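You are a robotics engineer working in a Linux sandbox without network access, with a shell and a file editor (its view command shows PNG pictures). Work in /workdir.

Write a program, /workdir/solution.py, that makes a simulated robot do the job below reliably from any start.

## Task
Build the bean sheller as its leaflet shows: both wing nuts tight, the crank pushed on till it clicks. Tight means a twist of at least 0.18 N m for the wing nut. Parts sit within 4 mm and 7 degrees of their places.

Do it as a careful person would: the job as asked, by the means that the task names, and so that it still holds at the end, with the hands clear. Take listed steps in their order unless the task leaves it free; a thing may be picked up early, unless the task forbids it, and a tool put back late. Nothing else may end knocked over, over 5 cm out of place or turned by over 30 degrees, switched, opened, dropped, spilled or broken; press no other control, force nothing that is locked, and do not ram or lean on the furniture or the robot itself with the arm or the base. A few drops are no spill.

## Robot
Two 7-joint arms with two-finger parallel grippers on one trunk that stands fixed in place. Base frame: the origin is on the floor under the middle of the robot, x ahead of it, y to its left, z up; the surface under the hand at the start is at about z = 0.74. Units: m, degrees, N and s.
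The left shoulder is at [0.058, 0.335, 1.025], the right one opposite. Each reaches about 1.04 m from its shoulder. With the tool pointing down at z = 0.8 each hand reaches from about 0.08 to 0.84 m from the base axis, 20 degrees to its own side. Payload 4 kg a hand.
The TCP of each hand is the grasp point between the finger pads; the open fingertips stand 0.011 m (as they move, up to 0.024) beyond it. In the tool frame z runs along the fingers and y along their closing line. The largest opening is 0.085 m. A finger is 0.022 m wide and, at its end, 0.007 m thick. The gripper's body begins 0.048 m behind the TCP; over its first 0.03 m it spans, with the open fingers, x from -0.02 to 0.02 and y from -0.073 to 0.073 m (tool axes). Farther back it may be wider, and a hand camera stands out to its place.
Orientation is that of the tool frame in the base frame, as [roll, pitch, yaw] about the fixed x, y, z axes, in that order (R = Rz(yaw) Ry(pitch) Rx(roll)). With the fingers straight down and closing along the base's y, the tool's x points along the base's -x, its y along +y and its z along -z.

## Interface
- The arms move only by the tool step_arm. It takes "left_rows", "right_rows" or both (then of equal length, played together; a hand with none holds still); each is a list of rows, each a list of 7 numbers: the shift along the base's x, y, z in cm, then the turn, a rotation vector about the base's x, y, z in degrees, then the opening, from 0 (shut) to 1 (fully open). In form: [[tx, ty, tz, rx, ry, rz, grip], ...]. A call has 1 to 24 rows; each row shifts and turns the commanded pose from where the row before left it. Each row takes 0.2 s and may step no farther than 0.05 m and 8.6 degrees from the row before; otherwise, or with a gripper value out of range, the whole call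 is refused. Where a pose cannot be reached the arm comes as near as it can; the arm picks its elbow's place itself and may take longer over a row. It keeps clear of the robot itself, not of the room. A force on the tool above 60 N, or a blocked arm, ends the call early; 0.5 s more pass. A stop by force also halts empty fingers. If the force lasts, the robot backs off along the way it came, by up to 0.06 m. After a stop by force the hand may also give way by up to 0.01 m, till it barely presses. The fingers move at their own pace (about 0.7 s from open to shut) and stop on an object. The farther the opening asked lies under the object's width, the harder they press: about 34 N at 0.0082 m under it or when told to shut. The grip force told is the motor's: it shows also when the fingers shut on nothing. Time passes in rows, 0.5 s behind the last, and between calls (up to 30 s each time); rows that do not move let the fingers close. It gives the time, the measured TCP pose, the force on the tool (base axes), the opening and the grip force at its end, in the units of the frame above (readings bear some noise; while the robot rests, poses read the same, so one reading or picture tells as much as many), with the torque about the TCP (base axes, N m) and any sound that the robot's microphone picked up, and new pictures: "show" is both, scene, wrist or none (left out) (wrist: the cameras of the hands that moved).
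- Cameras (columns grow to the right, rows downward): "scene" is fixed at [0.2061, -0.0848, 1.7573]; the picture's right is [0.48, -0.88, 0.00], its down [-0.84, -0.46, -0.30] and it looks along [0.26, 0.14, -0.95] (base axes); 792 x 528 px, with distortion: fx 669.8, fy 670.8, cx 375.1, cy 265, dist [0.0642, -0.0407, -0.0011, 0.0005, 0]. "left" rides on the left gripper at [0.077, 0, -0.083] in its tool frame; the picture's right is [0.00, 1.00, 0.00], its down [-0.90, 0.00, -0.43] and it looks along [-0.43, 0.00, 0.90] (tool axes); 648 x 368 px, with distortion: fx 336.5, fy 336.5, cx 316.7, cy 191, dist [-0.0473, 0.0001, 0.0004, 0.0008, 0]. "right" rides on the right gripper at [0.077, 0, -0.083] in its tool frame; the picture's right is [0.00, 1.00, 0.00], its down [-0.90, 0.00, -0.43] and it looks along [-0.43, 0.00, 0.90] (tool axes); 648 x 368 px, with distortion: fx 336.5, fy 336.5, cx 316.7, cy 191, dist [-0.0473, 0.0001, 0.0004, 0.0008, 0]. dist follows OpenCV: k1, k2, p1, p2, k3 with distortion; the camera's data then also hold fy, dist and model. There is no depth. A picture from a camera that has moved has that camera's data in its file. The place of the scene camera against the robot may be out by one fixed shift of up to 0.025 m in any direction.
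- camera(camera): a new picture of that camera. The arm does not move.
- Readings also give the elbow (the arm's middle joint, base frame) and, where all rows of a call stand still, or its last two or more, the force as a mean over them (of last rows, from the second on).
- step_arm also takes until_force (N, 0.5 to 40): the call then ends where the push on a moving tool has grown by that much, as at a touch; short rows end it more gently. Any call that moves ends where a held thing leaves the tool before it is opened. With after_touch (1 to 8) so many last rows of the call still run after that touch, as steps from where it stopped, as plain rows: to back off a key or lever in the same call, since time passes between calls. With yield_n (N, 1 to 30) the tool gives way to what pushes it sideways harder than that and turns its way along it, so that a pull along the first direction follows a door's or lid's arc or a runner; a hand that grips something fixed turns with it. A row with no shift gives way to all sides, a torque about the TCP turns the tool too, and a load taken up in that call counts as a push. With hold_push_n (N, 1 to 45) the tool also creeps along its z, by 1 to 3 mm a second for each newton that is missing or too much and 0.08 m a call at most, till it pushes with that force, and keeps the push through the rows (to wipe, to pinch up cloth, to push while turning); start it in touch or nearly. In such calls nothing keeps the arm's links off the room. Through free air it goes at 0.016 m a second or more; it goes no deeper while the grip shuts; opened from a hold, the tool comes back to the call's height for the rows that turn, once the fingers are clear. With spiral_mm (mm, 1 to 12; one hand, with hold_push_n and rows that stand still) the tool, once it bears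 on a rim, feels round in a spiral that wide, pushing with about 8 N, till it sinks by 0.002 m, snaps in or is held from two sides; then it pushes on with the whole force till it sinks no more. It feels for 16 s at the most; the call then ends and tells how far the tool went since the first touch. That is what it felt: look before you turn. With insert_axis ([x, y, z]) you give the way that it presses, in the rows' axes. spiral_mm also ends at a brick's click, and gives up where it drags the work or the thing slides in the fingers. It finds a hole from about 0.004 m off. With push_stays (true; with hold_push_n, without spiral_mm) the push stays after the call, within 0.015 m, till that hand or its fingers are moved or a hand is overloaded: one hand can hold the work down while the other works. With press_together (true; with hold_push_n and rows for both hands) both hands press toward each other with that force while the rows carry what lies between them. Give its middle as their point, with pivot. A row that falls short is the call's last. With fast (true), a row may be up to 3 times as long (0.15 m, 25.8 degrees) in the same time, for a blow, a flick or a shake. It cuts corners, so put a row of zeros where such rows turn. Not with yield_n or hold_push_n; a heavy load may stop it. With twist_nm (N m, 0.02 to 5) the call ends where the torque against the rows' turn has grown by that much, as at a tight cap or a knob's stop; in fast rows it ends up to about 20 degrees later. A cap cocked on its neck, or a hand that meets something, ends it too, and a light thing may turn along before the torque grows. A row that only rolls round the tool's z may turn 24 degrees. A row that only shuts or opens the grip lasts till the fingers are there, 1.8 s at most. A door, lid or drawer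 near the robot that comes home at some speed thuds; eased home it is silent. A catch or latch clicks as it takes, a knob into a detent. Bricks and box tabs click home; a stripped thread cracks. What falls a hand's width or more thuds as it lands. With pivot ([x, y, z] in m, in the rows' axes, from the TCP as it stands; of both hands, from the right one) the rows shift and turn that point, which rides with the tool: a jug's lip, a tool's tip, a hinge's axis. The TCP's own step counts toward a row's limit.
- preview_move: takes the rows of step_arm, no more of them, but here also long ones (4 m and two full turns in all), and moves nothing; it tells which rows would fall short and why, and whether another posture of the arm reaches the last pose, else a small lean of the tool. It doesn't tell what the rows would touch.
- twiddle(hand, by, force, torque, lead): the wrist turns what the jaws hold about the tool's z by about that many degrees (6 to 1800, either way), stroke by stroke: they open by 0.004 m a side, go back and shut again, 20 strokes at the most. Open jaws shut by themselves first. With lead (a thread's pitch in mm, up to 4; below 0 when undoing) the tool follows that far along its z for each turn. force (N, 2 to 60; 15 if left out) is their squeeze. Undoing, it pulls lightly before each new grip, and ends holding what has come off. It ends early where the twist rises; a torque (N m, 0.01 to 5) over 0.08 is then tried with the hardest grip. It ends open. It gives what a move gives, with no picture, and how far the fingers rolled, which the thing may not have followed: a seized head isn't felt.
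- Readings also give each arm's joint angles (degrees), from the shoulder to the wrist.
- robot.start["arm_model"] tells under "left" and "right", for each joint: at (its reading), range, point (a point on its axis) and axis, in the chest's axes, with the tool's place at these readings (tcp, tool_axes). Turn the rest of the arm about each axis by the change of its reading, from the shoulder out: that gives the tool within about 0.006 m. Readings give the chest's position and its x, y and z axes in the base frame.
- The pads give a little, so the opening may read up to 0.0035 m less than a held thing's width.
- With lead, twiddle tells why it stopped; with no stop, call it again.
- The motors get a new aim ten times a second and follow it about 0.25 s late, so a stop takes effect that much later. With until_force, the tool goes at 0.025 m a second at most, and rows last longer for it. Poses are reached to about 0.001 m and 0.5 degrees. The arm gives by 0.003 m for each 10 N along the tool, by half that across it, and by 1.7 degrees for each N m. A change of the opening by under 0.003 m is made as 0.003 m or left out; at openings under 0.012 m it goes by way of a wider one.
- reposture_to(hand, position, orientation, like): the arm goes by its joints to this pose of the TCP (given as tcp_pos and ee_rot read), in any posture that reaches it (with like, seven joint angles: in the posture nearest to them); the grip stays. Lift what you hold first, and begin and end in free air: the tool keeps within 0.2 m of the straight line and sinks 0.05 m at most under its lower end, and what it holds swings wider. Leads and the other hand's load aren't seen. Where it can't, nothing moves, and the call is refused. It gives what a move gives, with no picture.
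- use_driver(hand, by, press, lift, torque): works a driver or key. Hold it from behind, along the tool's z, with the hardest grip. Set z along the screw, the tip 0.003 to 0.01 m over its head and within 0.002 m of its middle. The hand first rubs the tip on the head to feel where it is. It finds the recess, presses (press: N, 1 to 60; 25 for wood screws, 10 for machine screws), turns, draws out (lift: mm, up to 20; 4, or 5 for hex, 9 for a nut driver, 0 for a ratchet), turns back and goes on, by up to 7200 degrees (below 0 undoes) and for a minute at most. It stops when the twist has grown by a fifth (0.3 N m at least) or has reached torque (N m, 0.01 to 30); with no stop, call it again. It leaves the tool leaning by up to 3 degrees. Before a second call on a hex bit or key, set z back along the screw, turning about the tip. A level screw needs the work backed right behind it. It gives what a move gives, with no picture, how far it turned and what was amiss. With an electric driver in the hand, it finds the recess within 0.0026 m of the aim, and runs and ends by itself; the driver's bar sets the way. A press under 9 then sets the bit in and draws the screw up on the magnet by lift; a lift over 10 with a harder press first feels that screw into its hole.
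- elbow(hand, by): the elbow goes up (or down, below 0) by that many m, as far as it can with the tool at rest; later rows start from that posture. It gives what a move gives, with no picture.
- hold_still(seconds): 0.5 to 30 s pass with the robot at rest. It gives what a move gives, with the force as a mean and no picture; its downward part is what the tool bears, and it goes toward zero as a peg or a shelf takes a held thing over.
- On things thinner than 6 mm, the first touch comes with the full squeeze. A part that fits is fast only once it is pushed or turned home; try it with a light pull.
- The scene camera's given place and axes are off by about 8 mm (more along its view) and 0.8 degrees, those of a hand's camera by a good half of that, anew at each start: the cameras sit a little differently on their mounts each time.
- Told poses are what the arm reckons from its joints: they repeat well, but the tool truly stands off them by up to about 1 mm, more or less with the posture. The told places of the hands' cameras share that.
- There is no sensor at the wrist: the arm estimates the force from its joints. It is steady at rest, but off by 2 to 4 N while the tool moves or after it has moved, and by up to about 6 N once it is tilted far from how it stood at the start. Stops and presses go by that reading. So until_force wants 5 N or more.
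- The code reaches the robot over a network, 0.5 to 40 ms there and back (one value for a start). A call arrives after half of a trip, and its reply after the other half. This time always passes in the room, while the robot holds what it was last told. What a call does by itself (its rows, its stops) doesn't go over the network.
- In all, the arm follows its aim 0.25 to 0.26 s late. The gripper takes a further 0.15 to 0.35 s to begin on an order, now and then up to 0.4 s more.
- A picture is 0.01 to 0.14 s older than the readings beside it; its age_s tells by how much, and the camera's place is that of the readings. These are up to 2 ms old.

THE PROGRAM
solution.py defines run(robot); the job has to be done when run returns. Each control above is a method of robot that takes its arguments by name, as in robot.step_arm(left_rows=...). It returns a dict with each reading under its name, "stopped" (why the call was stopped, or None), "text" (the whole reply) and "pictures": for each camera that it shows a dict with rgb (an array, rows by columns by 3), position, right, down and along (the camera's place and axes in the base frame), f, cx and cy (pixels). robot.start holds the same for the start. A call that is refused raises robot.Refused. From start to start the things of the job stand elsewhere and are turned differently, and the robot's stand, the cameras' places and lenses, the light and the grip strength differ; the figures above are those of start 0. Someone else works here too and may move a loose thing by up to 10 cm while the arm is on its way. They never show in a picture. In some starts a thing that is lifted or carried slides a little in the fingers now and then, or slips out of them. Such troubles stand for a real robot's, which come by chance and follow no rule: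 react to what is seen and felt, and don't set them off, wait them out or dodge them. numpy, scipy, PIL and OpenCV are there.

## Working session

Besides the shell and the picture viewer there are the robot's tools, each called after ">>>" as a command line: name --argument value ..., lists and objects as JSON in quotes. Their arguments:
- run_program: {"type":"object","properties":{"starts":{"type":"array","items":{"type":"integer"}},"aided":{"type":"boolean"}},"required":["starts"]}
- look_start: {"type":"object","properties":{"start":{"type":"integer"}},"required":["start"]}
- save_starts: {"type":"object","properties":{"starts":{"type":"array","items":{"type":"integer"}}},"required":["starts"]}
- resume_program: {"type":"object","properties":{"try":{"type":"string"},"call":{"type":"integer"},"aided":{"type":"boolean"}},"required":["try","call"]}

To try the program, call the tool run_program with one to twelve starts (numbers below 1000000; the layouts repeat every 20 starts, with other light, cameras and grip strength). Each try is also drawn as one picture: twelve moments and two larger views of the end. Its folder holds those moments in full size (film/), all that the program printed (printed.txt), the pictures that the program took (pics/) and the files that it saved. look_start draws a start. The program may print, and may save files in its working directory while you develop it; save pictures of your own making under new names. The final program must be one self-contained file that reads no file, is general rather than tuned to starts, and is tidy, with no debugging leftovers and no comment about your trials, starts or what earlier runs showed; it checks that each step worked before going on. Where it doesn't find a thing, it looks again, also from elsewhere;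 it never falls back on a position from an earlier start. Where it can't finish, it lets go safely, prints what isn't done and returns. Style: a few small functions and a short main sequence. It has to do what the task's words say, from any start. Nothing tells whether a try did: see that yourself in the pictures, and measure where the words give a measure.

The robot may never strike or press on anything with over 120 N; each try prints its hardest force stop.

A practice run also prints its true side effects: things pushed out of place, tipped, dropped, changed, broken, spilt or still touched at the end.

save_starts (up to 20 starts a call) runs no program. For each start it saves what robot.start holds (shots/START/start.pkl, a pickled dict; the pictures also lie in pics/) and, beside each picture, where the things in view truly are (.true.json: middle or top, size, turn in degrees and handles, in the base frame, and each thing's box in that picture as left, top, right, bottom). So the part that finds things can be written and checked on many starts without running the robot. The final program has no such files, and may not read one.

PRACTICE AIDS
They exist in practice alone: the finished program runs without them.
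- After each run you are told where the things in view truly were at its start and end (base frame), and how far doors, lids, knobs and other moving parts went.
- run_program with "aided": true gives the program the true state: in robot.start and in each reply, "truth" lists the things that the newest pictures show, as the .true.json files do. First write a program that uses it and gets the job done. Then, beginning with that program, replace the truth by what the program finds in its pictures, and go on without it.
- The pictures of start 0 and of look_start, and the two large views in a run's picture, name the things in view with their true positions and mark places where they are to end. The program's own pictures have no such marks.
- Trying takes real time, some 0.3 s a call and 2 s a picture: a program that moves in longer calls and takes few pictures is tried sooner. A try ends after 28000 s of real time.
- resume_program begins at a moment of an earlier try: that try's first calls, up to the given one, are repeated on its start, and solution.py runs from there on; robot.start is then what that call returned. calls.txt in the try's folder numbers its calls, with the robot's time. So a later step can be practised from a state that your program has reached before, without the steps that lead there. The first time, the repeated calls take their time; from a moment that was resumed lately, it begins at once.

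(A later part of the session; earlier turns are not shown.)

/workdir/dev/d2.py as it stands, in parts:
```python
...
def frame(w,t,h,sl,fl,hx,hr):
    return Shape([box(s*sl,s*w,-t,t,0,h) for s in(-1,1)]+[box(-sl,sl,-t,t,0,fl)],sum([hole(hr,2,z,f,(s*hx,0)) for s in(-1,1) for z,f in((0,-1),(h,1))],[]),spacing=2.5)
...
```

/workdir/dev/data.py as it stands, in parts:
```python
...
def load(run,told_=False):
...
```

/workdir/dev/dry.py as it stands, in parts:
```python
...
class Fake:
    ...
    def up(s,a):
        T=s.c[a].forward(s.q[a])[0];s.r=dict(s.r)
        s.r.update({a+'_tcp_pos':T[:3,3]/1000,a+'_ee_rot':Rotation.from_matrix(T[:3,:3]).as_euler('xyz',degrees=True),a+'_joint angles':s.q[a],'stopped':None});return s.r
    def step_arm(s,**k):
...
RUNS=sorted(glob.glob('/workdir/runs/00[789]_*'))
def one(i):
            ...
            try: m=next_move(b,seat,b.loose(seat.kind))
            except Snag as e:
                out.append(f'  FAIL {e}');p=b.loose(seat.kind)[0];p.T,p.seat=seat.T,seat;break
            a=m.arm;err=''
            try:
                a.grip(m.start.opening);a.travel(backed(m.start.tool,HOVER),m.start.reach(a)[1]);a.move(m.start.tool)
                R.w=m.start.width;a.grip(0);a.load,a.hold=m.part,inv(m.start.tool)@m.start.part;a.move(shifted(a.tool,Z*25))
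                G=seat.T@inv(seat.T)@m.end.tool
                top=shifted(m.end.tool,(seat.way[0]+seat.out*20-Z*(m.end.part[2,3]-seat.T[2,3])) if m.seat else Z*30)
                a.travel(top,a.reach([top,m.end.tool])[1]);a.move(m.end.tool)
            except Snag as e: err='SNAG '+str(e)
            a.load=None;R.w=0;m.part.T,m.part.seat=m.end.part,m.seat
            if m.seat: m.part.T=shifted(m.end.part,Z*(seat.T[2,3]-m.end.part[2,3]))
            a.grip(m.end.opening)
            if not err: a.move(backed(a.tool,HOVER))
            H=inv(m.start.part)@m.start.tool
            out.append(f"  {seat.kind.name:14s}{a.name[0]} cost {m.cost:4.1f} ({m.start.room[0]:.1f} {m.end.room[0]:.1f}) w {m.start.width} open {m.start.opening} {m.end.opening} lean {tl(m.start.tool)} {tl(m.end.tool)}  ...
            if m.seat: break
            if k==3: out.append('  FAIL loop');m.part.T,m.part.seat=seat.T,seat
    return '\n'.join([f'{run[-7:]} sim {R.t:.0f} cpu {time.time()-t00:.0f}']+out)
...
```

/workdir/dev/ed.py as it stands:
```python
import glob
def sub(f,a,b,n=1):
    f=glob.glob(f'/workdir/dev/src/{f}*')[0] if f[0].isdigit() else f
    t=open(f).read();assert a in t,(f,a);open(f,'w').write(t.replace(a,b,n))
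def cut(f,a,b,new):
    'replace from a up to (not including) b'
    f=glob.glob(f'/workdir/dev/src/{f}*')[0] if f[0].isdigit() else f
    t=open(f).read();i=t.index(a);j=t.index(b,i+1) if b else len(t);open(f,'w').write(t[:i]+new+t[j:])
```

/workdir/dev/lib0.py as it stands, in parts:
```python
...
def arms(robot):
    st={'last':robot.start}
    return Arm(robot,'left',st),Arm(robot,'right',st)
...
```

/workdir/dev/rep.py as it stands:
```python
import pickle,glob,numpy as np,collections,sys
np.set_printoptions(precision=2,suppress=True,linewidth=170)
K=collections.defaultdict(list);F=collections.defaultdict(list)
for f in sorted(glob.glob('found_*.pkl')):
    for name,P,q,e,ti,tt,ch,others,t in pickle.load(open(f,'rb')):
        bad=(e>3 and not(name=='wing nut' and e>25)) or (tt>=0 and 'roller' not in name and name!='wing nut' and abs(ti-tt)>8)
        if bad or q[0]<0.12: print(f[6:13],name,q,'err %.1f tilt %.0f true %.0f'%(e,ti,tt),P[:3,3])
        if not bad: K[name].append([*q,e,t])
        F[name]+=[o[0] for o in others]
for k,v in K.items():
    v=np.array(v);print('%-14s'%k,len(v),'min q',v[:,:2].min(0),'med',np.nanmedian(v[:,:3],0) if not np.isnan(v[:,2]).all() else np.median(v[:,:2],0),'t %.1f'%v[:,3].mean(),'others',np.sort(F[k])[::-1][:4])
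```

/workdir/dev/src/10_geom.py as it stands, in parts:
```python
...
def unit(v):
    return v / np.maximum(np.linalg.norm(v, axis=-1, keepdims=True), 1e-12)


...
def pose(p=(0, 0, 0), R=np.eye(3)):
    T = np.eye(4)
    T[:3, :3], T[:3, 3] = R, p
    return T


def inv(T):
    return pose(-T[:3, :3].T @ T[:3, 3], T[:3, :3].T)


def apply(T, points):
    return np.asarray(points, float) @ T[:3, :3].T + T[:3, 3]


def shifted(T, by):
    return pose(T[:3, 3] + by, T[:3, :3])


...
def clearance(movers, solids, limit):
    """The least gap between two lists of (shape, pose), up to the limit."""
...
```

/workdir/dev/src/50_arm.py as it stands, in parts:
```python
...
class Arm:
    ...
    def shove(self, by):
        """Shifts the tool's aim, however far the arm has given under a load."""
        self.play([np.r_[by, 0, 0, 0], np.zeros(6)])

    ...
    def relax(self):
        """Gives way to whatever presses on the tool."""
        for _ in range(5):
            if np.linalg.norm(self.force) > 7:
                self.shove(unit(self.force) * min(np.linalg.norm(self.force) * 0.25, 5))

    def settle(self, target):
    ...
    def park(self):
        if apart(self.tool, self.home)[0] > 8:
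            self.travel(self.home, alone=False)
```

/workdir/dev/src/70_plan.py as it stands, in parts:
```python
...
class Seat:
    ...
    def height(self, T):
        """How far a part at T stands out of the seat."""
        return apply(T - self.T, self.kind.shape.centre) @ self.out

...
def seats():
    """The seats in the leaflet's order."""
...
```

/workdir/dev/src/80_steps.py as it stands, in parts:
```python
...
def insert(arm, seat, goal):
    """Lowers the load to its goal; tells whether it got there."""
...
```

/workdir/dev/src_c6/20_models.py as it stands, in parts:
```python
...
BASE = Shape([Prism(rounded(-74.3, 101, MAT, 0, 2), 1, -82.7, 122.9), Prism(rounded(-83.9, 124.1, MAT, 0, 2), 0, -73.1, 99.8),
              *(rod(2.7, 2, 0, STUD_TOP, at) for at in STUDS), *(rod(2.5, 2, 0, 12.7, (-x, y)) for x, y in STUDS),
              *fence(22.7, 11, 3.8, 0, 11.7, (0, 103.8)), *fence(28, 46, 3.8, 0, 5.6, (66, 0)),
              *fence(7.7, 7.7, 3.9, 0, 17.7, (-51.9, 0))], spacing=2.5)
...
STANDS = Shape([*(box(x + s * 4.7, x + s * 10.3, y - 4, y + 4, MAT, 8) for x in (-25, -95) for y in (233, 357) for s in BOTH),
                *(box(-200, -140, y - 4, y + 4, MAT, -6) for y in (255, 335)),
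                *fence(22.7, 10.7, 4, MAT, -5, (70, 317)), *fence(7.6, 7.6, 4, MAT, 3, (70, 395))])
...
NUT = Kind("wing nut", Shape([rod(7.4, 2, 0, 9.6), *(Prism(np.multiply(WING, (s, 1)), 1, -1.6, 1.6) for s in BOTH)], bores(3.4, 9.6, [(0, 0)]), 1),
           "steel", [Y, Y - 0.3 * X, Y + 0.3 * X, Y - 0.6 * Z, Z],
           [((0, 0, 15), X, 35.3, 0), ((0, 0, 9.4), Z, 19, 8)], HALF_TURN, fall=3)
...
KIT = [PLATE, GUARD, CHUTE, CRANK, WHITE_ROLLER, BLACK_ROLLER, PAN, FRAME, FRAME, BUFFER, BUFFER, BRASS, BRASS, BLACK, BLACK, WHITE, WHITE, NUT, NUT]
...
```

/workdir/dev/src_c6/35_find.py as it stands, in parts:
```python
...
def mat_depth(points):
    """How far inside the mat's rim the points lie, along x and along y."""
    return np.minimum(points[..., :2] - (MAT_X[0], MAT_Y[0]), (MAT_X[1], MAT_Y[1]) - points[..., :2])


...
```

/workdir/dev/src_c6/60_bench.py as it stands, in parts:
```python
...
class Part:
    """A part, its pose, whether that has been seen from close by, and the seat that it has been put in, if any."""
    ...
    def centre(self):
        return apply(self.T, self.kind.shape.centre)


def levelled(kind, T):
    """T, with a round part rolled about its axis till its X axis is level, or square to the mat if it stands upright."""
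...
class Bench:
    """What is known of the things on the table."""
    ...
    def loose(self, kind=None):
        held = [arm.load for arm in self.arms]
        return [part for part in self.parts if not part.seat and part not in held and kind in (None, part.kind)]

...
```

```bash
cd /workdir/dev; cat > /tmp/p2.py <<'EOF'
import sys; sys.path.insert(0,'/workdir/dev')
from ed import *
sub('50','''        for _ in range(5):
            if np.linalg.norm(self.force) > 7:
                self.shove(unit(self.force) * min(np.linalg.norm(self.force) * 0.25, 5))
''','''        last = np.inf
        while 7 < (push := np.linalg.norm(self.force)) < last - 1:
            self.shove(self.force * min(0.25, 5 / push))
            last = push
''')
sub('dry.py',"'stopped':None}","'stopped':None,'text':''}")
sub('dry.py',"-Z*(m.end.part[2,3]-seat.T[2,3]))","-Z*seat.height(m.end.part))")
sub('dry.py',"m.part.T=shifted(m.end.part,Z*(seat.T[2,3]-m.end.part[2,3]))","m.part.T=shifted(m.end.part,-Z*(seat.height(m.end.part)+6.5*(seat.kind is NUT)))")
sub('dry.py',"{m.end.part[2,3]-seat.T[2,3]:.0f}","{seat.height(m.end.part):.0f}")
EOF
python3 /tmp/p2.py; cat tools.py f5.py f6.py f1.py data.py; head -30 regen.txt
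```

```text
import json,glob,os,pickle,time
from PIL import Image
import numpy as np,cv2
np.set_printoptions(precision=2,suppress=True,linewidth=170)
def loadpic(png):
    c=json.load(open(png[:-4]+'.json')); c['rgb']=np.array(Image.open(png).convert('RGB')); return c
def overlay(view,items,size=400,pad=12,others=(),crop=None,draw=True):
    P=[view.project(view.edge_points(s,T,others)[0]) for s,T in items]
    A=np.concatenate(P)
    if len(A)==0: return np.zeros((size,size,3),np.uint8)
    c=(A.min(0)+A.max(0))/2;r=(A.max(0)-A.min(0)).max()/2+pad
    if crop is not None: c,r=np.array(crop[:2],float),crop[2]
    k=size/(2*r)
    M=np.array([[-k,0,size/2+k*c[0]],[0,-k,size/2+k*c[1]]])
    im=cv2.warpAffine(view.rgb,M,(size,size),flags=cv2.INTER_CUBIC)
    im=(255*(im/255.)**0.8).astype(np.uint8)
    if draw:
      for p in A@M[:,:2].T+M[:,2]: cv2.circle(im,(int(round(p[0]*8)),int(round(p[1]*8))),7,(255,0,255),-1,cv2.LINE_AA,3)
    return im
def sheet(ims,out='/workdir/pics/a.png',cols=4):
    h=max(i.shape[0] for i in ims);w=max(i.shape[1] for i in ims)
    W=np.zeros((h*((len(ims)+cols-1)//cols),w*min(cols,len(ims)),3),np.uint8)
    for i,im in enumerate(ims): W[i//cols*h:i//cols*h+im.shape[0],i%cols*w:i%cols*w+im.shape[1]]=im
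    Image.fromarray(W).save(out)
def src(*names,g=None):
    for n in names:
        for f in sorted(glob.glob(f'/workdir/dev/src/{n}*.py')): exec(compile(open(f).read(),f,'exec'),g)
from data import *
leaf=pickle.load(open('leaf.pkl','rb'));KN={k.name:k for k in KIT};ims=[]
for i,name in ((3,'white roller'),(3,'black roller'),(1,'wing nut'),(4,'wing nut'),(1,'crank'),(4,'feed chute'),(3,'gear guard'),(1,'pod pan')):
    run=RUNS[i];V,T=bench(run);views=V['left']+V['right']
    F=[f for f in pickle.load(open(f'found_{run[-7:]}.pkl','rb')) if f[0]==name][-1]
    print(name,F[1][:3,3],F[1][2,:3])
    for k in F[6][:3]: ims.append(overlay(views[k],[(KN[name].shape,F[1])],size=320,pad=6))
sheet(ims,cols=6)
from data import *
leaf=pickle.load(open('leaf.pkl','rb'));ims=[]
for run in RUNS:
    V,T=bench(run);v=V['left'][0]
    im=v.rgb.copy()
    for p in v.project(v.edge_points(SHEET,leaf[run])[0]): cv2.circle(im,(int(p[0]),int(p[1])),2,(255,0,255),-1)
    ims.append(cv2.resize(im,(389,221),interpolation=cv2.INTER_AREA))
sheet(ims,cols=4)
from data import *
def one(run):
    V,T=bench(run);views=V['left']+V['right'];t0=time.time()
    P2,share=find_leaflet(views)
    print(run[-7:],P2[:3,3],np.degrees(rotvec(P2[:3,:3])),round(share,2),round(time.time()-t0,1),flush=True);return P2
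if __name__=='__main__':
    from multiprocessing import Pool
    cv2.setNumThreads(1)
    for run in RUNS: bench(run)
    with Pool(2) as p: res=dict(zip(RUNS,p.map(one,RUNS)))
    pickle.dump(res,open('leaf.pkl','wb'))
from tools import *
src('10','20','30','35',g=globals())
def load(run,told_=False):
    V,c,truth=pickle.load(open(run+'/data.pkl','rb'))
    out={}
    for arm in V:
        m=CAMERA.copy();fs=sorted(glob.glob(f'{run}/pics/*_{arm}.png'))[1:]
        assert len(fs)==len(V[arm])
        out[arm]=[View(loadpic(f),tool if not told_ else told@inv(CAMERA),m,85) for f,(tool,told) in zip(fs,V[arm])]
    T={}
    for k,l in truth.items():
        for t in l: T[(t['name'],tuple(t['centre']))]=t
    fr=min((t for t in T.values() if t['name']=='side frame'),key=lambda t:t['centre'][1])
    true=np.array([round((fr['centre'][0]*1000-65-8)/50)*50+3,round((fr['centre'][1]*1000-192-38)/50)*50+40,766])
    return out,c+(0,0,2),list(T.values()),true
RUNS=sorted(glob.glob('/workdir/runs/00[789]_*'))
def bench(run):
    'views in the bench frame'
    V,c,T,true=load(run)
    res=pickle.load(open('/workdir/dev/cal.pkl','rb'))
    for arm in V:
        if (run,arm) not in res:
            o=calibrate(pose(c),V[arm][:4] if arm=='left' else V[arm][:3])[0];res[run,arm]=(o,V[arm][0].mount.copy());pickle.dump(res,open('/workdir/dev/cal.pkl','wb'))
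        o,m=res[run,arm];V[arm][0].mount[:]=m
        for v in V[arm]: v.tool=inv(o)@v.tool
    for t in T: t['p']=np.array(t['centre'])*1000-true
    return V,T
_start6 [145.19  29.41 -25.3 ] [ 0.03 -0.08 -0.95] 0.48 2.5
start22 [162.53  18.38 -25.19] [-0.13 -0.39  4.67] 0.57 2.5
start20 [166.05 -24.06 -25.16] [ 0.02 -0.49  2.69] 0.55 1.9
start23 [185.15 -20.37 -25.28] [0.07 0.32 5.18] 0.5 2.0
start21 [176.02  74.21 -25.23] [-0.06 -0.27  1.7 ] 0.55 1.9
start24 [160.36  -1.8  -25.34] [-0.05 -0.21  2.36] 0.55 1.9
start25 [181.86 -41.82 -25.22] [ 0.08 -0.18 -3.94] 0.54 1.9
start29 [158.31   7.06 -25.06] [ 0.03 -0.22  1.75] 0.49 2.0
start27 [156.78  35.38 -25.34] [-0.03 -0.07 -3.99] 0.53 1.9
start30 [177.82  64.01 -25.44] [-0.11  0.02 -0.94] 0.44 1.9
start28 [187.11  83.72 -25.28] [-0.1  -0.36 -9.53] 0.48 2.0
start31 [145.57   0.35 -25.2 ] [-0.04 -0.08  1.15] 0.5 1.9
start35 [172.89  10.18 -25.11] [-0.06 -0.17  1.39] 0.48 1.9
start32 [156.93  -1.19 -25.03] [-0.02 -0.17  2.66] 0.42 1.9
start36 [166.03  17.04 -25.1 ] [-0.01 -0.33  4.67] 0.46 1.9
start33 [183.32  33.48 -24.94] [-0.05 -0.79  7.32] 0.55 1.9
start37 [176.01   9.52 -25.24] [-0.05 -0.31 -1.38] 0.51 1.9
start34 [177.57  57.64 -25.11] [-0.03  0.01  1.76] 0.58 1.9
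start38 [139.98  14.89 -24.75] [-0.09 -0.34 -0.08] 0.48 1.9
start39 [166.48   2.92 -25.2 ] [-0.05  0.34  3.34] 0.45 1.8
start24 brass bearing [0.12 0.9 ] err 3.5 tilt 15 true 22 [ 136.79 -334.85  -16.7 ]
start32 gear guard [ 0.12 -0.03] err 2.0 tilt 89 true 88 [177.47 238.82 -15.82]
top plate      20 min q [0.39 0.75] med [0.47 0.82 0.69] t 1.3 others []
gear guard     20 min q [ 0.12 -0.03] med [0.33 0.5  0.7 ] t 2.6 others [0.03 0.01 0.   0.  ]
feed chute     20 min q [0.28 0.25] med [0.32 0.89 0.73] t 4.2 others [0.05 0.03 0.01 0.01]
crank          20 min q [0.33 0.22] med [0.36 0.32] t 0.9 others []
white roller   20 min q [0.26 0.41] med [0.29 0.73 0.7 ] t 2.2 others [0.03 0.02 0.02 0.02]
black roller   20 min q [0.25 0.55] med [0.27 0.77 0.88] t 1.0 others []
pod pan        20 min q [0.2  0.38] med [0.23 0.59 1.11] t 1.0 others [ 0.02 -0.02]
side frame     40 min q [0.21 0.07] med [0.26 0.53 0.69] t 1.0 others [0.27 0.05 0.03 0.02]
```

```bash
cd /workdir/dev; cat f2.py; export OMP_NUM_THREADS=1; (time python3 f2.py) 2>&1 | tail -32
```

```text
from data import *
import sys
leaf=pickle.load(open('leaf.pkl','rb'))
def tilt(k,T):
    up=T[2,:3]; return np.degrees(np.arccos(np.clip(max(A[:3,:3]@up@Z for A in k.flips),-1,1)))
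def one(run):
    V,T=bench(run);views=V['left']+V['right'];out=[];txt=[]
    fixed=[(EASEL,leaf[run])];known=[]
    for kind in KIT:
        t0=time.time()
        S=Search(kind,views,fixed+known+[(BASE,pose())])
        res=[]
        for seed in itertools.islice(S.seeds((30,0),(280,540)),8):
            r=S.place(seed);res.append((r,seed))
            if r[2][0]>0.17 and r[2][1]>0.2: break
        if not res: txt.append(f'{kind.name} NONE');continue
        (sc,P,q),seed=max(res,key=lambda r:r[0][0])
        known.append((kind.shape,P));c=apply(P,kind.shape.centre)
        ts=[t for t in T if t['name']==kind.name];t=min(ts,key=lambda t:np.linalg.norm(t['p']-c)) if ts else None
        e=np.linalg.norm(c-t['p']) if t else np.nan
        txt.append(f"{kind.name:14s} q {q} err {e:5.1f} tilt {tilt(kind,P):4.0f} true {t['tilt'] if t else -1:3.0f} t {time.time()-t0:4.1f} n {len(res)} "+' '.join(str(r[0][2]) for r in res if r[1] is not seed))
        out.append((kind.name,P,q,e,tilt(kind,P),t['tilt'] if t else -1,S.best_views(c),[r[0][2] for r in res if r[1] is not seed],time.time()-t0))
    pickle.dump(out,open(f'found_{run[-7:]}.pkl','wb'))
    return '\n'.join([run]+txt)
if __name__=='__main__':
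    from multiprocessing import Pool
    cv2.setNumThreads(1)
    with Pool(2) as p:
        for t in p.imap(one,[RUNS[int(a)] for a in sys.argv[1:]]): pass

real	0m0.840s
user	0m0.487s
sys	0m0.159s
```

```bash
cd /workdir/dev; export OMP_NUM_THREADS=1; (time python3 f2.py $(seq 0 19)) 2>&1 | tail -5; python3 rep.py 2>&1 | tail -25
```

```text
real	4m59.303s
user	9m19.950s
sys	0m6.413s
start24 brass bearing [0.12 0.9 ] err 3.7 tilt 15 true 22 [ 136.67 -334.92  -16.47]
top plate      20 min q [0.39 0.75] med [0.47 0.82 0.69] t 1.3 others []
gear guard     20 min q [ 0.12 -0.03] med [0.32 0.51 0.87] t 2.4 others [ 0.03  0.   -0.   -0.  ]
feed chute     20 min q [0.27 0.25] med [0.33 0.89 0.75] t 4.3 others [0.03 0.02 0.01 0.01]
crank          20 min q [0.34 0.26] med [0.37 0.35] t 0.9 others []
white roller   20 min q [0.26 0.41] med [0.29 0.73 0.7 ] t 2.2 others [0.03 0.02 0.02 0.02]
black roller   20 min q [0.25 0.55] med [0.27 0.77 0.88] t 1.1 others []
pod pan        20 min q [0.21 0.38] med [0.28 0.6  1.06] t 1.1 others [ 0.01 -0.02]
side frame     40 min q [0.21 0.07] med [0.26 0.52 0.7 ] t 1.0 others [0.29 0.05 0.03 0.02]
red buffer     40 min q [0.33 0.62] med [0.49 0.83 0.53] t 0.6 others []
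brass bearing  39 min q [0.16 0.36] med [0.24 0.78 0.67] t 1.2 others [0.14 0.14 0.13 0.09]
black bearing  40 min q [0.15 0.13] med [0.27 0.61 0.48] t 1.5 others [0.15 0.08 0.05 0.03]
white bearing  40 min q [ 0.19 -0.29] med [0.26 0.32 0.52] t 1.9 others [0.28 0.28 0.23 0.23]
wing nut       40 min q [0.16 0.1 ] med [0.28 0.55 1.29] t 1.3 others [0.16 0.06 0.04 0.04]
```

```bash
cd /workdir/dev; export OMP_NUM_THREADS=1; nohup python3 dry.py $(seq 0 19) > dry.txt 2>&1 &
sleep 560; grep -c . /workdir/dev/dry.txt; grep -n "start\|FAIL\|SNAG\|LIMIT\|Error" /workdir/dev/dry.txt | cut -c1-200
```

```text
488
1:_start6 sim 509 cpu 36
23:start20 sim 477 cpu 35
41:  FAIL there is no way to take the wing nut
44:start21 sim 568 cpu 49
63:  FAIL there is no way to take the wing nut
71:  FAIL loop
72:start22 sim 567 cpu 32
97:start23 sim 595 cpu 68
122:start24 sim 535 cpu 74
141:  wing nut      l cost 22.0 (2.8 1.2) w 35.3 open 51.3 51.3 lean 45 45 tip [-0. -1.  8.] spot [-160.    0.] 1.9s SNAG no clear way for the left hand
148:  FAIL loop
149:start25 sim 587 cpu 29
160:  FAIL loop
175:  crank         r cost 18.0 (0.0 2.7) w 6 open 22 22 lean 0 45 tip [-25. -19.  -3.] fall 0 5.7s SNAG no clear way for the right hand
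176:start27 sim 448 cpu 58
193:  FAIL there is no way to take the wing nut
194:  FAIL there is no way to take the wing nut
200:  FAIL loop
201:start28 sim 598 cpu 86
225:start29 sim 525 cpu 30
232:  FAIL there is no way to take the white bearing
247:  FAIL there is no way to take the gear guard
249:start30 sim 439 cpu 31
261:  FAIL there is no way to take the red buffer
267:  FAIL there is no way to take the wing nut
270:start31 sim 477 cpu 48
287:  FAIL there is no way to take the wing nut
288:  FAIL there is no way to take the wing nut
294:start32 sim 520 cpu 26
315:  FAIL there is no way to take the gear guard
317:start33 sim 632 cpu 59
322:  FAIL there is no way to take the black roller
340:start34 sim 568 cpu 105
344:  FAIL there is no way to take the brass bearing
361:  FAIL loop
362:  FAIL there is no way to take the wing nut
370:  FAIL loop
371:start35 sim 582 cpu 61
397:start36 sim 430 cpu 41
414:  FAIL there is no way to take the wing nut
415:  FAIL there is no way to take the wing nut
418:start37 sim 399 cpu 31
434:  FAIL there is no way to take the wing nut
435:  FAIL there is no way to take the wing nut
438:start38 sim 471 cpu 26
456:  FAIL there is no way to take the wing nut
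459:start39 sim 589 cpu 49
482:  FAIL loop
488:  FAIL loop
```

```bash
cd /workdir/dev; grep -n "start\|FAIL\|SNAG\|LIMIT\|Error\|wing nut" dry.txt | cut -c1-170
```

```text
1:_start6 sim 509 cpu 36
17:  wing nut      r cost 11.4 (2.6 1.2) w 35.3 open 51.3 51.3 lean 45 45 tip [ 0. -1.  8.] spot [-160.    0.] 1.1s 
18:  wing nut      l cost  1.9 (0.0 0.0) w 35.3 open 51.3 51.3 lean 0 0 tip [-0. -0.  6.] fall 0 0.5s 
19:  wing nut      r cost 13.4 (2.8 1.2) w 35.3 open 51.3 51.3 lean 45 45 tip [ 0. -1.  8.] spot [-160.    0.] 1.8s 
20:  wing nut      r cost  1.7 (0.0 0.0) w 35.3 open 51.3 51.3 lean 0 0 tip [-0. -0.  6.] fall 0 0.4s 
23:start20 sim 477 cpu 35
39:  wing nut      r cost 11.1 (2.5 1.2) w 35.3 open 51.3 51.3 lean 45 45 tip [ 0. -1.  8.] spot [-160.    0.] 1.6s 
40:  wing nut      l cost  1.9 (0.0 0.0) w 35.3 open 51.3 51.3 lean 0 0 tip [-0. -0.  6.] fall 0 0.6s 
41:  FAIL there is no way to take the wing nut
44:start21 sim 568 cpu 49
60:  wing nut      r cost  6.3 (2.4 2.7) w 35.3 open 51.3 51.3 lean 0 0 tip [ 0. -6. 16.] spot [-160.   10.] 1.6s 
61:  wing nut      r cost 14.6 (2.7 1.2) w 35.3 open 51.3 51.3 lean 45 45 tip [ 0. -1.  8.] spot [-160.    0.] 1.1s 
62:  wing nut      r cost  2.3 (0.0 0.0) w 35.3 open 51.3 51.3 lean 0 0 tip [ 0. -0.  6.] fall 0 0.4s 
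63:  FAIL there is no way to take the wing nut
71:  FAIL loop
72:start22 sim 567 cpu 32
88:  wing nut      r cost 11.4 (2.5 1.2) w 35.3 open 51.3 51.3 lean 45 45 tip [-0. -1.  8.] spot [-160.    0.] 0.9s 
89:  wing nut      l cost  1.8 (0.0 0.0) w 35.3 open 51.3 51.3 lean 0 0 tip [ 0. -0.  6.] fall 0 0.5s 
90:  wing nut      r cost  6.9 (3.0 2.8) w 35.3 open 51.3 51.3 lean 0 0 tip [ 0. -6. 16.] spot [-160.   10.] 1.4s 
91:  wing nut      l cost 11.6 (2.7 1.2) w 35.3 open 51.3 51.3 lean 45 45 tip [ 0. -1.  8.] spot [-160.    0.] 0.5s 
92:  wing nut      l cost  2.1 (0.0 0.0) w 35.3 open 51.3 51.3 lean 0 0 tip [ 0. -0.  6.] fall 0 0.5s 
97:start23 sim 595 cpu 68
113:  wing nut      r cost 12.0 (2.7 1.2) w 35.3 open 51.3 51.3 lean 45 45 tip [ 0. -1.  8.] spot [-160.    0.] 0.5s 
114:  wing nut      l cost  2.0 (0.0 0.0) w 35.3 open 51.3 51.3 lean 0 0 tip [-0. -0.  6.] fall 0 0.4s 
115:  wing nut      r cost  7.0 (2.4 2.9) w 35.3 open 51.3 51.3 lean 0 0 tip [-0. -6. 16.] spot [-160.   10.] 0.7s 
116:  wing nut      r cost 12.1 (2.7 1.2) w 35.3 open 51.3 51.3 lean 45 45 tip [ 0. -1.  8.] spot [-160.    0.] 0.9s 
117:  wing nut      r cost  2.4 (0.0 0.0) w 35.3 open 51.3 51.3 lean 0 0 tip [-0. -0.  6.] fall 0 0.5s 
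122:start24 sim 535 cpu 74
139:  wing nut      r cost 11.6 (2.4 1.2) w 35.3 open 51.3 51.3 lean 45 45 tip [-0. -1.  8.] spot [-160.    0.] 1.1s 
140:  wing nut      l cost  1.9 (0.0 0.0) w 35.3 open 51.3 51.3 lean 0 0 tip [-0. -0.  6.] fall 0 0.5s 
141:  wing nut      l cost 22.0 (2.8 1.2) w 35.3 open 51.3 51.3 lean 45 45 tip [-0. -1.  8.] spot [-160.    0.] 1.9s SNAG no clear way for the left hand
142:  wing nut      r cost  1.6 (0.0 0.0) w 35.3 open 51.3 51.3 lean 0 0 tip [ 0. -0.  6.] fall 0 0.6s 
148:  FAIL loop
149:start25 sim 587 cpu 29
160:  FAIL loop
169:  wing nut      r cost 11.5 (2.7 1.2) w 35.3 open 51.3 51.3 lean 45 45 tip [-0. -1.  8.] spot [-160.    0.] 1.0s 
170:  wing nut      l cost  1.9 (0.0 0.0) w 35.3 open 51.3 51.3 lean 0 0 tip [-0. -0.  6.] fall 0 0.5s 
171:  wing nut      r cost  6.8 (3.0 2.8) w 35.3 open 51.3 51.3 lean 0 0 tip [ 0. -6. 16.] spot [-160.   10.] 1.3s 
172:  wing nut      r cost 14.0 (2.7 1.2) w 35.3 open 51.3 51.3 lean 45 45 tip [ 0. -1.  8.] spot [-160.    0.] 0.9s 
173:  wing nut      l cost  1.9 (0.0 0.0) w 35.3 open 51.3 51.3 lean 0 0 tip [-0. -0.  6.] fall 0 0.5s 
175:  crank         r cost 18.0 (0.0 2.7) w 6 open 22 22 lean 0 45 tip [-25. -19.  -3.] fall 0 5.7s SNAG no clear way for the right hand
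176:start27 sim 448 cpu 58
193:  FAIL there is no way to take the wing nut
194:  FAIL there is no way to take the wing nut
200:  FAIL loop
201:start28 sim 598 cpu 86
218:  wing nut      r cost 11.2 (2.8 1.2) w 35.3 open 51.3 51.3 lean 45 45 tip [ 0. -1.  8.] spot [-160.    0.] 1.3s 
219:  wing nut      r cost  1.7 (0.0 0.0) w 35.3 open 51.3 51.3 lean 0 0 tip [ 0. -0.  6.] fall 0 0.3s 
220:  wing nut      l cost 17.5 (2.8 1.3) w 35.3 open 51.3 51.3 lean 45 45 tip [ 0. -1.  8.] spot [-160.    0.] 1.1s 
221:  wing nut      r cost  1.6 (0.0 0.0) w 35.3 open 51.3 51.3 lean 0 0 tip [ 0. -0.  6.] fall 0 0.5s 
225:start29 sim 525 cpu 30
232:  FAIL there is no way to take the white bearing
241:  wing nut      l cost  7.2 (3.1 2.7) w 35.3 open 51.3 51.3 lean 0 0 tip [-0. -6. 16.] spot [-160.   10.] 1.6s 
242:  wing nut      l cost 11.4 (2.7 1.2) w 35.3 open 51.3 51.3 lean 45 45 tip [ 0. -1.  8.] spot [-160.    0.] 0.6s 
243:  wing nut      l cost  2.1 (0.0 0.0) w 35.3 open 51.3 51.3 lean 0 0 tip [ 0. -0.  6.] fall 0 0.6s 
244:  wing nut      l cost  7.9 (3.0 2.7) w 35.3 open 51.3 51.3 lean 0 0 tip [-0. -6. 16.] spot [-160.   10.] 1.0s 
245:  wing nut      l cost 11.4 (2.7 1.2) w 35.3 open 51.3 51.3 lean 45 45 tip [ 0. -1.  8.] spot [-160.    0.] 0.5s 
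246:  wing nut      l cost  2.1 (0.0 0.0) w 35.3 open 51.3 51.3 lean 0 0 tip [ 0. -0.  6.] fall 0 0.6s 
247:  FAIL there is no way to take the gear guard
249:start30 sim 439 cpu 31
261:  FAIL there is no way to take the red buffer
265:  wing nut      r cost 12.0 (3.1 1.2) w 35.3 open 51.3 51.3 lean 45 45 tip [ 0. -1.  8.] spot [-160.    0.] 0.8s 
266:  wing nut      l cost  1.9 (0.0 0.0) w 35.3 open 51.3 51.3 lean 0 0 tip [-0. -0.  6.] fall 0 0.5s 
267:  FAIL there is no way to take the wing nut
270:start31 sim 477 cpu 48
287:  FAIL there is no way to take the wing nut
288:  FAIL there is no way to take the wing nut
294:start32 sim 520 cpu 26
310:  wing nut      l cost 11.0 (2.6 1.3) w 35.3 open 51.3 51.3 lean 45 45 tip [ 0. -1.  8.] spot [-160.    0.] 0.6s 
311:  wing nut      l cost  2.1 (0.0 0.0) w 35.3 open 51.3 51.3 lean 0 0 tip [ 0. -0.  6.] fall 0 0.7s 
312:  wing nut      r cost  6.6 (2.8 2.7) w 35.3 open 51.3 51.3 lean 0 0 tip [-0. -6. 16.] spot [-160.   10.] 0.7s 
313:  wing nut      l cost 11.5 (2.7 1.2) w 35.3 open 51.3 51.3 lean 45 45 tip [ 0. -1.  8.] spot [-160.    0.] 0.6s 
314:  wing nut      l cost  2.1 (0.0 0.0) w 35.3 open 51.3 51.3 lean 0 0 tip [ 0. -0.  6.] fall 0 0.6s 
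315:  FAIL there is no way to take the gear guard
317:start33 sim 632 cpu 59
322:  FAIL there is no way to take the black roller
333:  wing nut      r cost 11.9 (3.0 1.3) w 35.3 open 51.3 51.3 lean 45 45 tip [-0. -1.  8.] spot [-160.    0.] 1.0s 
334:  wing nut      l cost  1.9 (0.0 0.0) w 35.3 open 51.3 51.3 lean 0 0 tip [-0. -0.  6.] fall 0 0.6s 
335:  wing nut      l cost  6.5 (2.9 2.8) w 35.3 open 51.3 51.3 lean 0 0 tip [-0. -6. 16.] spot [-160.   10.] 1.2s 
336:  wing nut      r cost 12.0 (2.7 1.2) w 35.3 open 51.3 51.3 lean 45 45 tip [ 0. -1.  8.] spot [-160.    0.] 1.0s 
337:  wing nut      l cost  1.9 (0.0 0.0) w 35.3 open 51.3 51.3 lean 0 0 tip [-0. -0.  6.] fall 0 0.5s 
340:start34 sim 568 cpu 105
344:  FAIL there is no way to take the brass bearing
357:  wing nut      l cost  8.3 (3.1 3.0) w 35.3 open 51.3 51.3 lean 0 1 tip [-0. -6. 16.] spot [-160.   10.] 1.2s 
358:  wing nut      l cost  5.4 (2.7 2.7) w 35.3 open 51.3 51.3 lean 0 0 tip [ 0. -6. 16.] spot [-160.   10.] 0.9s 
359:  wing nut      l cost  5.4 (2.7 2.7) w 35.3 open 51.3 51.3 lean 0 0 tip [ 0. -6. 16.] spot [-160.   10.] 0.9s 
360:  wing nut      l cost  5.4 (2.7 2.7) w 35.3 open 51.3 51.3 lean 0 0 tip [ 0. -6. 16.] spot [-160.   10.] 0.9s 
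361:  FAIL loop
362:  FAIL there is no way to take the wing nut
370:  FAIL loop
371:start35 sim 582 cpu 61
388:  wing nut      r cost  6.8 (3.1 2.7) w 35.3 open 51.3 51.3 lean 0 0 tip [-0. -6. 16.] spot [-160.  -10.] 2.0s 
389:  wing nut      r cost  5.6 (2.7 2.7) w 35.3 open 51.3 51.3 lean 0 0 tip [ 0. -6. 16.] spot [-160.   10.] 1.8s 
390:  wing nut      l cost 12.8 (2.7 1.2) w 35.3 open 51.3 51.3 lean 45 45 tip [ 0. -1.  8.] spot [-160.    0.] 0.7s 
391:  wing nut      l cost  2.0 (0.0 0.0) w 35.3 open 51.3 51.3 lean 0 0 tip [ 0. -0.  6.] fall 0 0.7s 
392:  wing nut      l cost  6.5 (3.1 2.7) w 35.3 open 51.3 51.3 lean 0 0 tip [ 0. -6. 16.] spot [-160.   10.] 0.9s 
393:  wing nut      l cost 12.8 (2.7 1.2) w 35.3 open 51.3 51.3 lean 45 45 tip [ 0. -1.  8.] spot [-160.    0.] 0.5s 
394:  wing nut      r cost  1.6 (0.0 0.0) w 35.3 open 51.3 51.3 lean 0 0 tip [ 0. -0.  6.] fall 0 0.5s 
397:start36 sim 430 cpu 41
414:  FAIL there is no way to take the wing nut
415:  FAIL there is no way to take the wing nut
418:start37 sim 399 cpu 31
434:  FAIL there is no way to take the wing nut
435:  FAIL there is no way to take the wing nut
438:start38 sim 471 cpu 26
454:  wing nut      r cost 11.5 (2.9 1.2) w 35.3 open 51.3 51.3 lean 45 45 tip [ 0. -1.  8.] spot [-160.    0.] 0.9s 
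455:  wing nut      l cost  1.9 (0.0 0.0) w 35.3 open 51.3 51.3 lean 0 0 tip [-0. -0.  6.] fall 0 0.6s 
456:  FAIL there is no way to take the wing nut
459:start39 sim 589 cpu 49
475:  wing nut      r cost  6.6 (2.9 2.9) w 35.3 open 51.3 51.3 lean 0 0 tip [ 0. -6. 16.] spot [-160.  -10.] 2.1s 
476:  wing nut      r cost 11.7 (2.7 1.2) w 35.3 open 51.3 51.3 lean 45 45 tip [-0. -1.  8.] spot [-160.    0.] 0.6s 
477:  wing nut      l cost  1.9 (0.0 0.0) w 35.3 open 51.3 51.3 lean 0 0 tip [-0. -0.  6.] fall 0 0.5s 
478:  wing nut      l cost  7.8 (2.6 2.7) w 35.3 open 51.3 51.3 lean 0 0 tip [-0. -6. 16.] spot [-160.   10.] 0.9s 
479:  wing nut      l cost  5.4 (2.7 2.7) w 35.3 open 51.3 51.3 lean 0 0 tip [ 0. -6. 16.] spot [-160.   10.] 0.8s 
480:  wing nut      l cost  5.4 (2.7 2.7) w 35.3 open 51.3 51.3 lean 0 0 tip [ 0. -6. 16.] spot [-160.   10.] 0.8s 
481:  wing nut      l cost  5.4 (2.7 2.7) w 35.3 open 51.3 51.3 lean 0 0 tip [ 0. -6. 16.] spot [-160.   10.] 0.8s 
482:  FAIL loop
488:  FAIL loop
```

```bash
cd /workdir/dev; cat > n5.py <<'EOF'
from dry import *
def mk(i):
    run=RUNS[i];n=int(run.split('start')[1])%20
    R=Fake(n);b=Bench(R);b.reading=R.r
    cal=pickle.load(open('cal.pkl','rb'))
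    for a in b.arms: a.chain.frame=inv(cal[run,a.name][0])
    b.leaflet=pickle.load(open('leaf.pkl','rb'))[run];K={k.name:k for k in KIT}
    b.parts=[Part(K[f[0]],levelled(K[f[0]],f[1])) for f in pickle.load(open(f'found_{run[-7:]}.pkl','rb'))]
    for a in b.arms: a.park()
    return b,R
def upto(b,k):
    S=seats()
    for s in S[:k]:
        p=b.loose(s.kind)[0];p.T,p.seat,s.part=s.T,s,p
    return S
if __name__=='__main__':
  for i,run in enumerate(RUNS):
    b,R=mk(i);upto(b,15)
    for p in b.loose(NUT):
        ax=p.T[:3,2];near=min((clearance([(NUT.shape,p.T)],[(q.kind.shape,q.T)],60),q.kind.name) for q in b.parts if q is not p)
        print(run[-2:],p.centre.round(0),'origin',(-b.arms[1].chain.frame[:2,3]).round(),'axis yaw %4.0f el %3.0f'%(np.degrees(np.arctan2(ax[1],ax[0])),np.degrees(np.arcsin(ax[2]))),'wing el %3.0f'%np.degrees(np.arcsin(p.T[2,0])),'floor %.1f'%apply(p.T,NUT.shape.corners)[:,2].min(),'rim',mat_depth(p.centre).round(),'stand %.0f'%clearance([(NUT.shape,p.T)],[(STANDS,pose()),(BASE,pose())],60),'%.0f'%near[0],near[1])
EOF
python3 n5.py; grep -B6 "FAIL loop" dry.txt | grep -v "wing nut" | cut -c1-170 | head -60
```

```text
t6 [-137. -327.   -7.] origin [603.  40.] axis yaw  -94 el   0 wing el  -0 floor -14.1 rim [77. 76.] stand 60 13 wing nut
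t6 [-161. -294.   -6.] origin [603.  40.] axis yaw   95 el  -0 wing el  -0 floor -13.9 rim [ 53. 109.] stand 60 13 wing nut
20 [-187. -152.   -7.] origin [503.  40.] axis yaw  100 el  -0 wing el  17 floor -14.7 rim [ 27. 251.] stand 60 38 crank
20 [-129. -400.   -6.] origin [503.  40.] axis yaw   50 el   0 wing el  -0 floor -13.8 rim [85.  3.] stand 60 60 black bearing
21 [ -25. -208.   -6.] origin [ 502. -110.] axis yaw   69 el  -0 wing el  -0 floor -13.7 rim [148. 195.] stand 60 60 black bearing
21 [  25. -416.  -17.] origin [ 502. -110.] axis yaw   11 el   3 wing el  21 floor -25.2 rim [ 98. -13.] stand 60 60 black bearing
22 [ -22. -139.   -6.] origin [552.  89.] axis yaw  -49 el   0 wing el   0 floor -13.8 rim [145. 264.] stand 31 41 side frame
22 [  89. -404.   -7.] origin [552.  89.] axis yaw  -16 el   0 wing el  -0 floor -14.3 rim [34. -1.] stand 60 60 black bearing
23 [-125. -107.   -6.] origin [552. -61.] axis yaw   15 el   0 wing el   0 floor -13.7 rim [ 89. 296.] stand 37 57 feed chute
23 [-116. -348.   -7.] origin [552. -61.] axis yaw  -63 el   0 wing el  -0 floor -14.0 rim [98. 55.] stand 60 60 black bearing
24 [-170. -346.   -7.] origin [501. -62.] axis yaw  177 el   0 wing el   0 floor -14.1 rim [44. 57.] stand 60 60 black bearing
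24 [ -53. -176.   -6.] origin [501. -62.] axis yaw  131 el   0 wing el   0 floor -13.7 rim [161. 227.] stand 60 29 crank
25 [ -39. -185.   -7.] origin [502. -11.] axis yaw   -6 el   0 wing el  -0 floor -14.3 rim [162. 218.] stand 60 36 crank
25 [ -84. -302.   -7.] origin [502. -11.] axis yaw  104 el  -0 wing el   0 floor -14.0 rim [130. 101.] stand 60 56 crank
27 [ -59. -139.   -7.] origin [504. -59.] axis yaw -110 el  -0 wing el  -0 floor -14.6 rim [155. 264.] stand 26 41 crank
27 [ 100. -383.   -7.] origin [504. -59.] axis yaw   33 el   0 wing el  -0 floor -14.4 rim [23. 20.] stand 60 60 black bearing
28 [ -76. -227.   -7.] origin [ 504. -111.] axis yaw  162 el  -0 wing el  -0 floor -14.1 rim [138. 176.] stand 60 27 crank
28 [-195. -304.   -7.] origin [ 504. -111.] axis yaw  -41 el  -0 wing el  -0 floor -14.1 rim [19. 99.] stand 60 42 crank
29 [ -81. -117.   -7.] origin [553.  90.] axis yaw   91 el  -0 wing el   0 floor -14.3 rim [133. 286.] stand 23 34 wing nut
29 [ -32. -168.   -7.] origin [553.  90.] axis yaw  110 el  -0 wing el   0 floor -14.4 rim [155. 235.] stand 60 34 wing nut
30 [-130. -128.   -7.] origin [554.  40.] axis yaw  -92 el   0 wing el  -0 floor -14.4 rim [ 84. 275.] stand 43 47 crank
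30 [-146. -305.   -7.] origin [554.  40.] axis yaw  116 el  -0 wing el   0 floor -14.6 rim [68. 98.] stand 60 45 crank
31 [ -72. -391.   -7.] origin [553. -11.] axis yaw  -63 el  -0 wing el  -0 floor -14.6 rim [142.  12.] stand 60 60 black bearing
31 [  79. -412.  -17.] origin [553. -11.] axis yaw   42 el  21 wing el  28 floor -27.2 rim [44. -9.] stand 60 60 black bearing
32 [-192.  -58.   -6.] origin [503.  89.] axis yaw -108 el  -0 wing el  -0 floor -13.9 rim [ 22. 345.] stand 60 60 black bearing
32 [-106. -312.   -7.] origin [503.  89.] axis yaw -123 el   0 wing el   0 floor -14.1 rim [108.  91.] stand 60 56 crank
33 [-101. -358.   -7.] origin [554.  40.] axis yaw   44 el  -0 wing el   0 floor -14.3 rim [113.  45.] stand 60 60 black bearing
33 [-121. -120.   -7.] origin [554.  40.] axis yaw   82 el  -0 wing el   0 floor -14.2 rim [ 93. 283.] stand 29 35 crank
34 [ -68. -416.  -18.] origin [452. -60.] axis yaw    2 el   2 wing el  22 floor -25.9 rim [146. -13.] stand 60 60 black bearing
34 [-162. -100.   -7.] origin [452. -60.] axis yaw   44 el  -1 wing el   1 floor -14.4 rim [ 52. 303.] stand 60 60 black bearing
35 [-142. -116.   -7.] origin [453.  40.] axis yaw  -90 el  -0 wing el  -0 floor -14.4 rim [ 72. 287.] stand 50 59 crank
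35 [ -44. -296.   -7.] origin [453.  40.] axis yaw   95 el  -0 wing el   0 floor -14.4 rim [167. 107.] stand 60 60 black bearing
36 [-166. -146.   -7.] origin [554.  89.] axis yaw -107 el   0 wing el  -0 floor -14.5 rim [ 48. 257.] stand 60 25 crank
36 [-105. -392.   -7.] origin [554.  89.] axis yaw  115 el  -0 wing el   0 floor -14.6 rim [109.  11.] stand 60 60 black bearing
37 [ -26. -273.   -7.] origin [453.  40.] axis yaw   25 el  -0 wing el   0 floor -14.9 rim [149. 130.] stand 60 60 black bearing
37 [ -94. -147.   -7.] origin [453.  40.] axis yaw   -0 el  -0 wing el  -0 floor -14.5 rim [120. 256.] stand 46 21 crank
38 [ -15. -178.   -7.] origin [453.  39.] axis yaw  -83 el  -0 wing el  -0 floor -14.2 rim [138. 225.] stand 60 60 black bearing
38 [ -63. -388.   -7.] origin [453.  39.] axis yaw -148 el  -0 wing el   0 floor -14.6 rim [151.  15.] stand 60 60 black bearing
39 [-139. -117.   -6.] origin [453. -60.] axis yaw   36 el  -0 wing el   0 floor -13.9 rim [ 75. 286.] stand 46 48 crank
39 [ 126. -378.   -7.] origin [453. -60.] axis yaw   56 el   0 wing el  -0 floor -14.2 rim [-3. 25.] stand 60 60 black bearing
  gear guard    l cost 11.0 (0.9 0.0) w 44 open 60 60 lean 30 60 tip [ 0.  3. 95.] spot [-157.   -0.] 1.1s 
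  gear guard    r cost  1.9 (0.0 0.0) w 44 open 60 60 lean 0 0 tip [ 0. -2. 84.] fall 0 0.6s 
  crank         r cost  6.5 (0.0 0.0) w 6 open 22 22 lean 0 0 tip [-25. -19.  -6.] spot [ -48. -199.] 5.5s 
  crank         r cost  3.8 (0.0 0.0) w 6 open 22 22 lean 0 0 tip [-25. -19.  -6.] spot [ -48. -199.] 6.4s 
  crank         r cost  3.8 (0.0 0.0) w 6 open 22 22 lean 0 0 tip [-25. -19.  -6.] spot [ -48. -199.] 6.4s 
  crank         r cost  3.8 (0.0 0.0) w 6 open 22 22 lean 0 0 tip [-25. -19.  -6.] spot [ -48. -199.] 6.4s 
  FAIL loop
--
  gear guard    l cost  1.1 (0.0 0.0) w 44 open 60 60 lean 0 0 tip [ 0. -2. 84.] fall 0 0.3s 
  crank         r cost  6.1 (0.0 0.0) w 6 open 22 22 lean 0 0 tip [-25. -19.  -6.] spot [ -48. -199.] 6.6s 
  crank         r cost  3.5 (0.0 0.0) w 6 open 22 22 lean 0 0 tip [-25. -19.  -6.] spot [ -48. -199.] 6.5s 
  crank         r cost  3.5 (0.0 0.0) w 6 open 22 22 lean 0 0 tip [-25. -19.  -6.] spot [ -48. -199.] 6.2s 
  crank         r cost  3.5 (0.0 0.0) w 6 open 22 22 lean 0 0 tip [-25. -19.  -6.] spot [ -48. -199.] 6.2s 
  FAIL loop
--
  black roller  l cost  0.8 (0.0 0.0) w 30 open 46 46 lean 0 0 tip [  0.   6. -14.] fall 0 0.4s 
  white bearing r cost  2.2 (0.0 0.7) w 24 open 40 40 lean 0 0 tip [-0.  0. 13.] fall 3 0.8s 
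  white bearing r cost 10.8 (0.1 0.0) w 28 open 44 44 lean 15 15 tip [ 0. -5. 17.] spot [-160.  106.] 1.2s 
  white bearing l cost 10.6 (0.0 0.0) w 28 open 44 44 lean 15 15 tip [ 0. -5. 17.] spot [-171.   79.] 0.8s 
  white bearing l cost  9.6 (0.0 0.0) w 28 open 44 44 lean 15 15 tip [-0. -5. 17.] spot [-171.   79.] 0.7s 
  white bearing l cost  9.6 (0.0 0.0) w 28 open 44 44 lean 15 15 tip [-0. -5. 17.] spot [-171.   79.] 0.7s 
  FAIL loop
--
  gear guard    l cost  0.5 (0.0 0.0) w 44 open 60 60 lean 0 0 tip [ 0. -2. 84.] fall 0 0.2s 
  crank         r cost  6.5 (0.5 0.0) w 6 open 22 22 lean 0 0 tip [-25. -19.  -6.] spot [ -48. -199.] 6.6s 
  crank         r cost  3.5 (0.0 0.0) w 6 open 22 22 lean 0 0 tip [-25. -19.  -6.] spot [ -48. -199.] 6.3s 
  crank         r cost  3.5 (0.0 0.0) w 6 open 22 22 lean 0 0 tip [-25. -19.  -6.] spot [ -48. -199.] 6.3s 
  crank         r cost  3.5 (0.0 0.0) w 6 open 22 22 lean 0 0 tip [-25. -19.  -6.] spot [ -48. -199.] 6.3s 
  FAIL loop
--
  feed chute    l cost  1.3 (0.0 0.1) w 56 open 72 72 lean 1 0 tip [-0. -0. 48.] fall 0 0.7s 
  top plate     l cost  6.0 (0.9 0.0) w 56 open 72 72 lean 15 15 tip [-0. -2. -3.] fall 0 1.5s 
  FAIL loop
--
  gear guard    l cost 10.3 (0.9 0.0) w 44 open 60 60 lean 30 60 tip [ 0.  3. 95.] spot [-157.   -0.] 1.0s 
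  gear guard    r cost  1.1 (0.0 0.0) w 44 open 60 60 lean 0 0 tip [ 0. -2. 84.] fall 0 1.4s 
  crank         r cost  8.8 (0.7 0.7) w 6 open 22 22 lean 15 15 tip [-27. -19.  -3.] spot [ -62. -186.] 6.5s 
  crank         r cost  4.3 (0.0 0.0) w 6 open 22 22 lean 0 0 tip [-25. -19.  -6.] spot [  28. -186.] 6.8s 
  crank         r cost  3.5 (0.0 0.0) w 6 open 22 22 lean 0 0 tip [-25. -19.  -6.] spot [  28. -186.] 7.1s 
  crank         r cost  3.5 (0.0 0.0) w 6 open 22 22 lean 0 0 tip [-25. -19.  -6.] spot [  28. -186.] 6.9s 
  FAIL loop
--
  FAIL loop
  gear guard    l cost  0.8 (0.0 0.0) w 44 open 60 60 lean 0 0 tip [-0. -2. 84.] fall 0 0.3s 
  crank         r cost  8.9 (1.4 1.4) w 6 open 22 22 lean 15 15 tip [-26. -19.  -5.] spot [ -62. -186.] 8.0s 
  crank         r cost  4.3 (0.0 0.0) w 6 open 22 22 lean 0 0 tip [-25. -19.  -6.] spot [  28. -186.] 6.8s 
  crank         r cost  3.4 (0.0 0.0) w 6 open 22 22 lean 0 0 tip [-25. -19.  -6.] spot [  28. -186.] 6.4s 
  crank         r cost  3.4 (0.0 0.0) w 6 open 22 22 lean 0 0 tip [-25. -19.  -6.] spot [  28. -186.] 6.4s 
  FAIL loop
```

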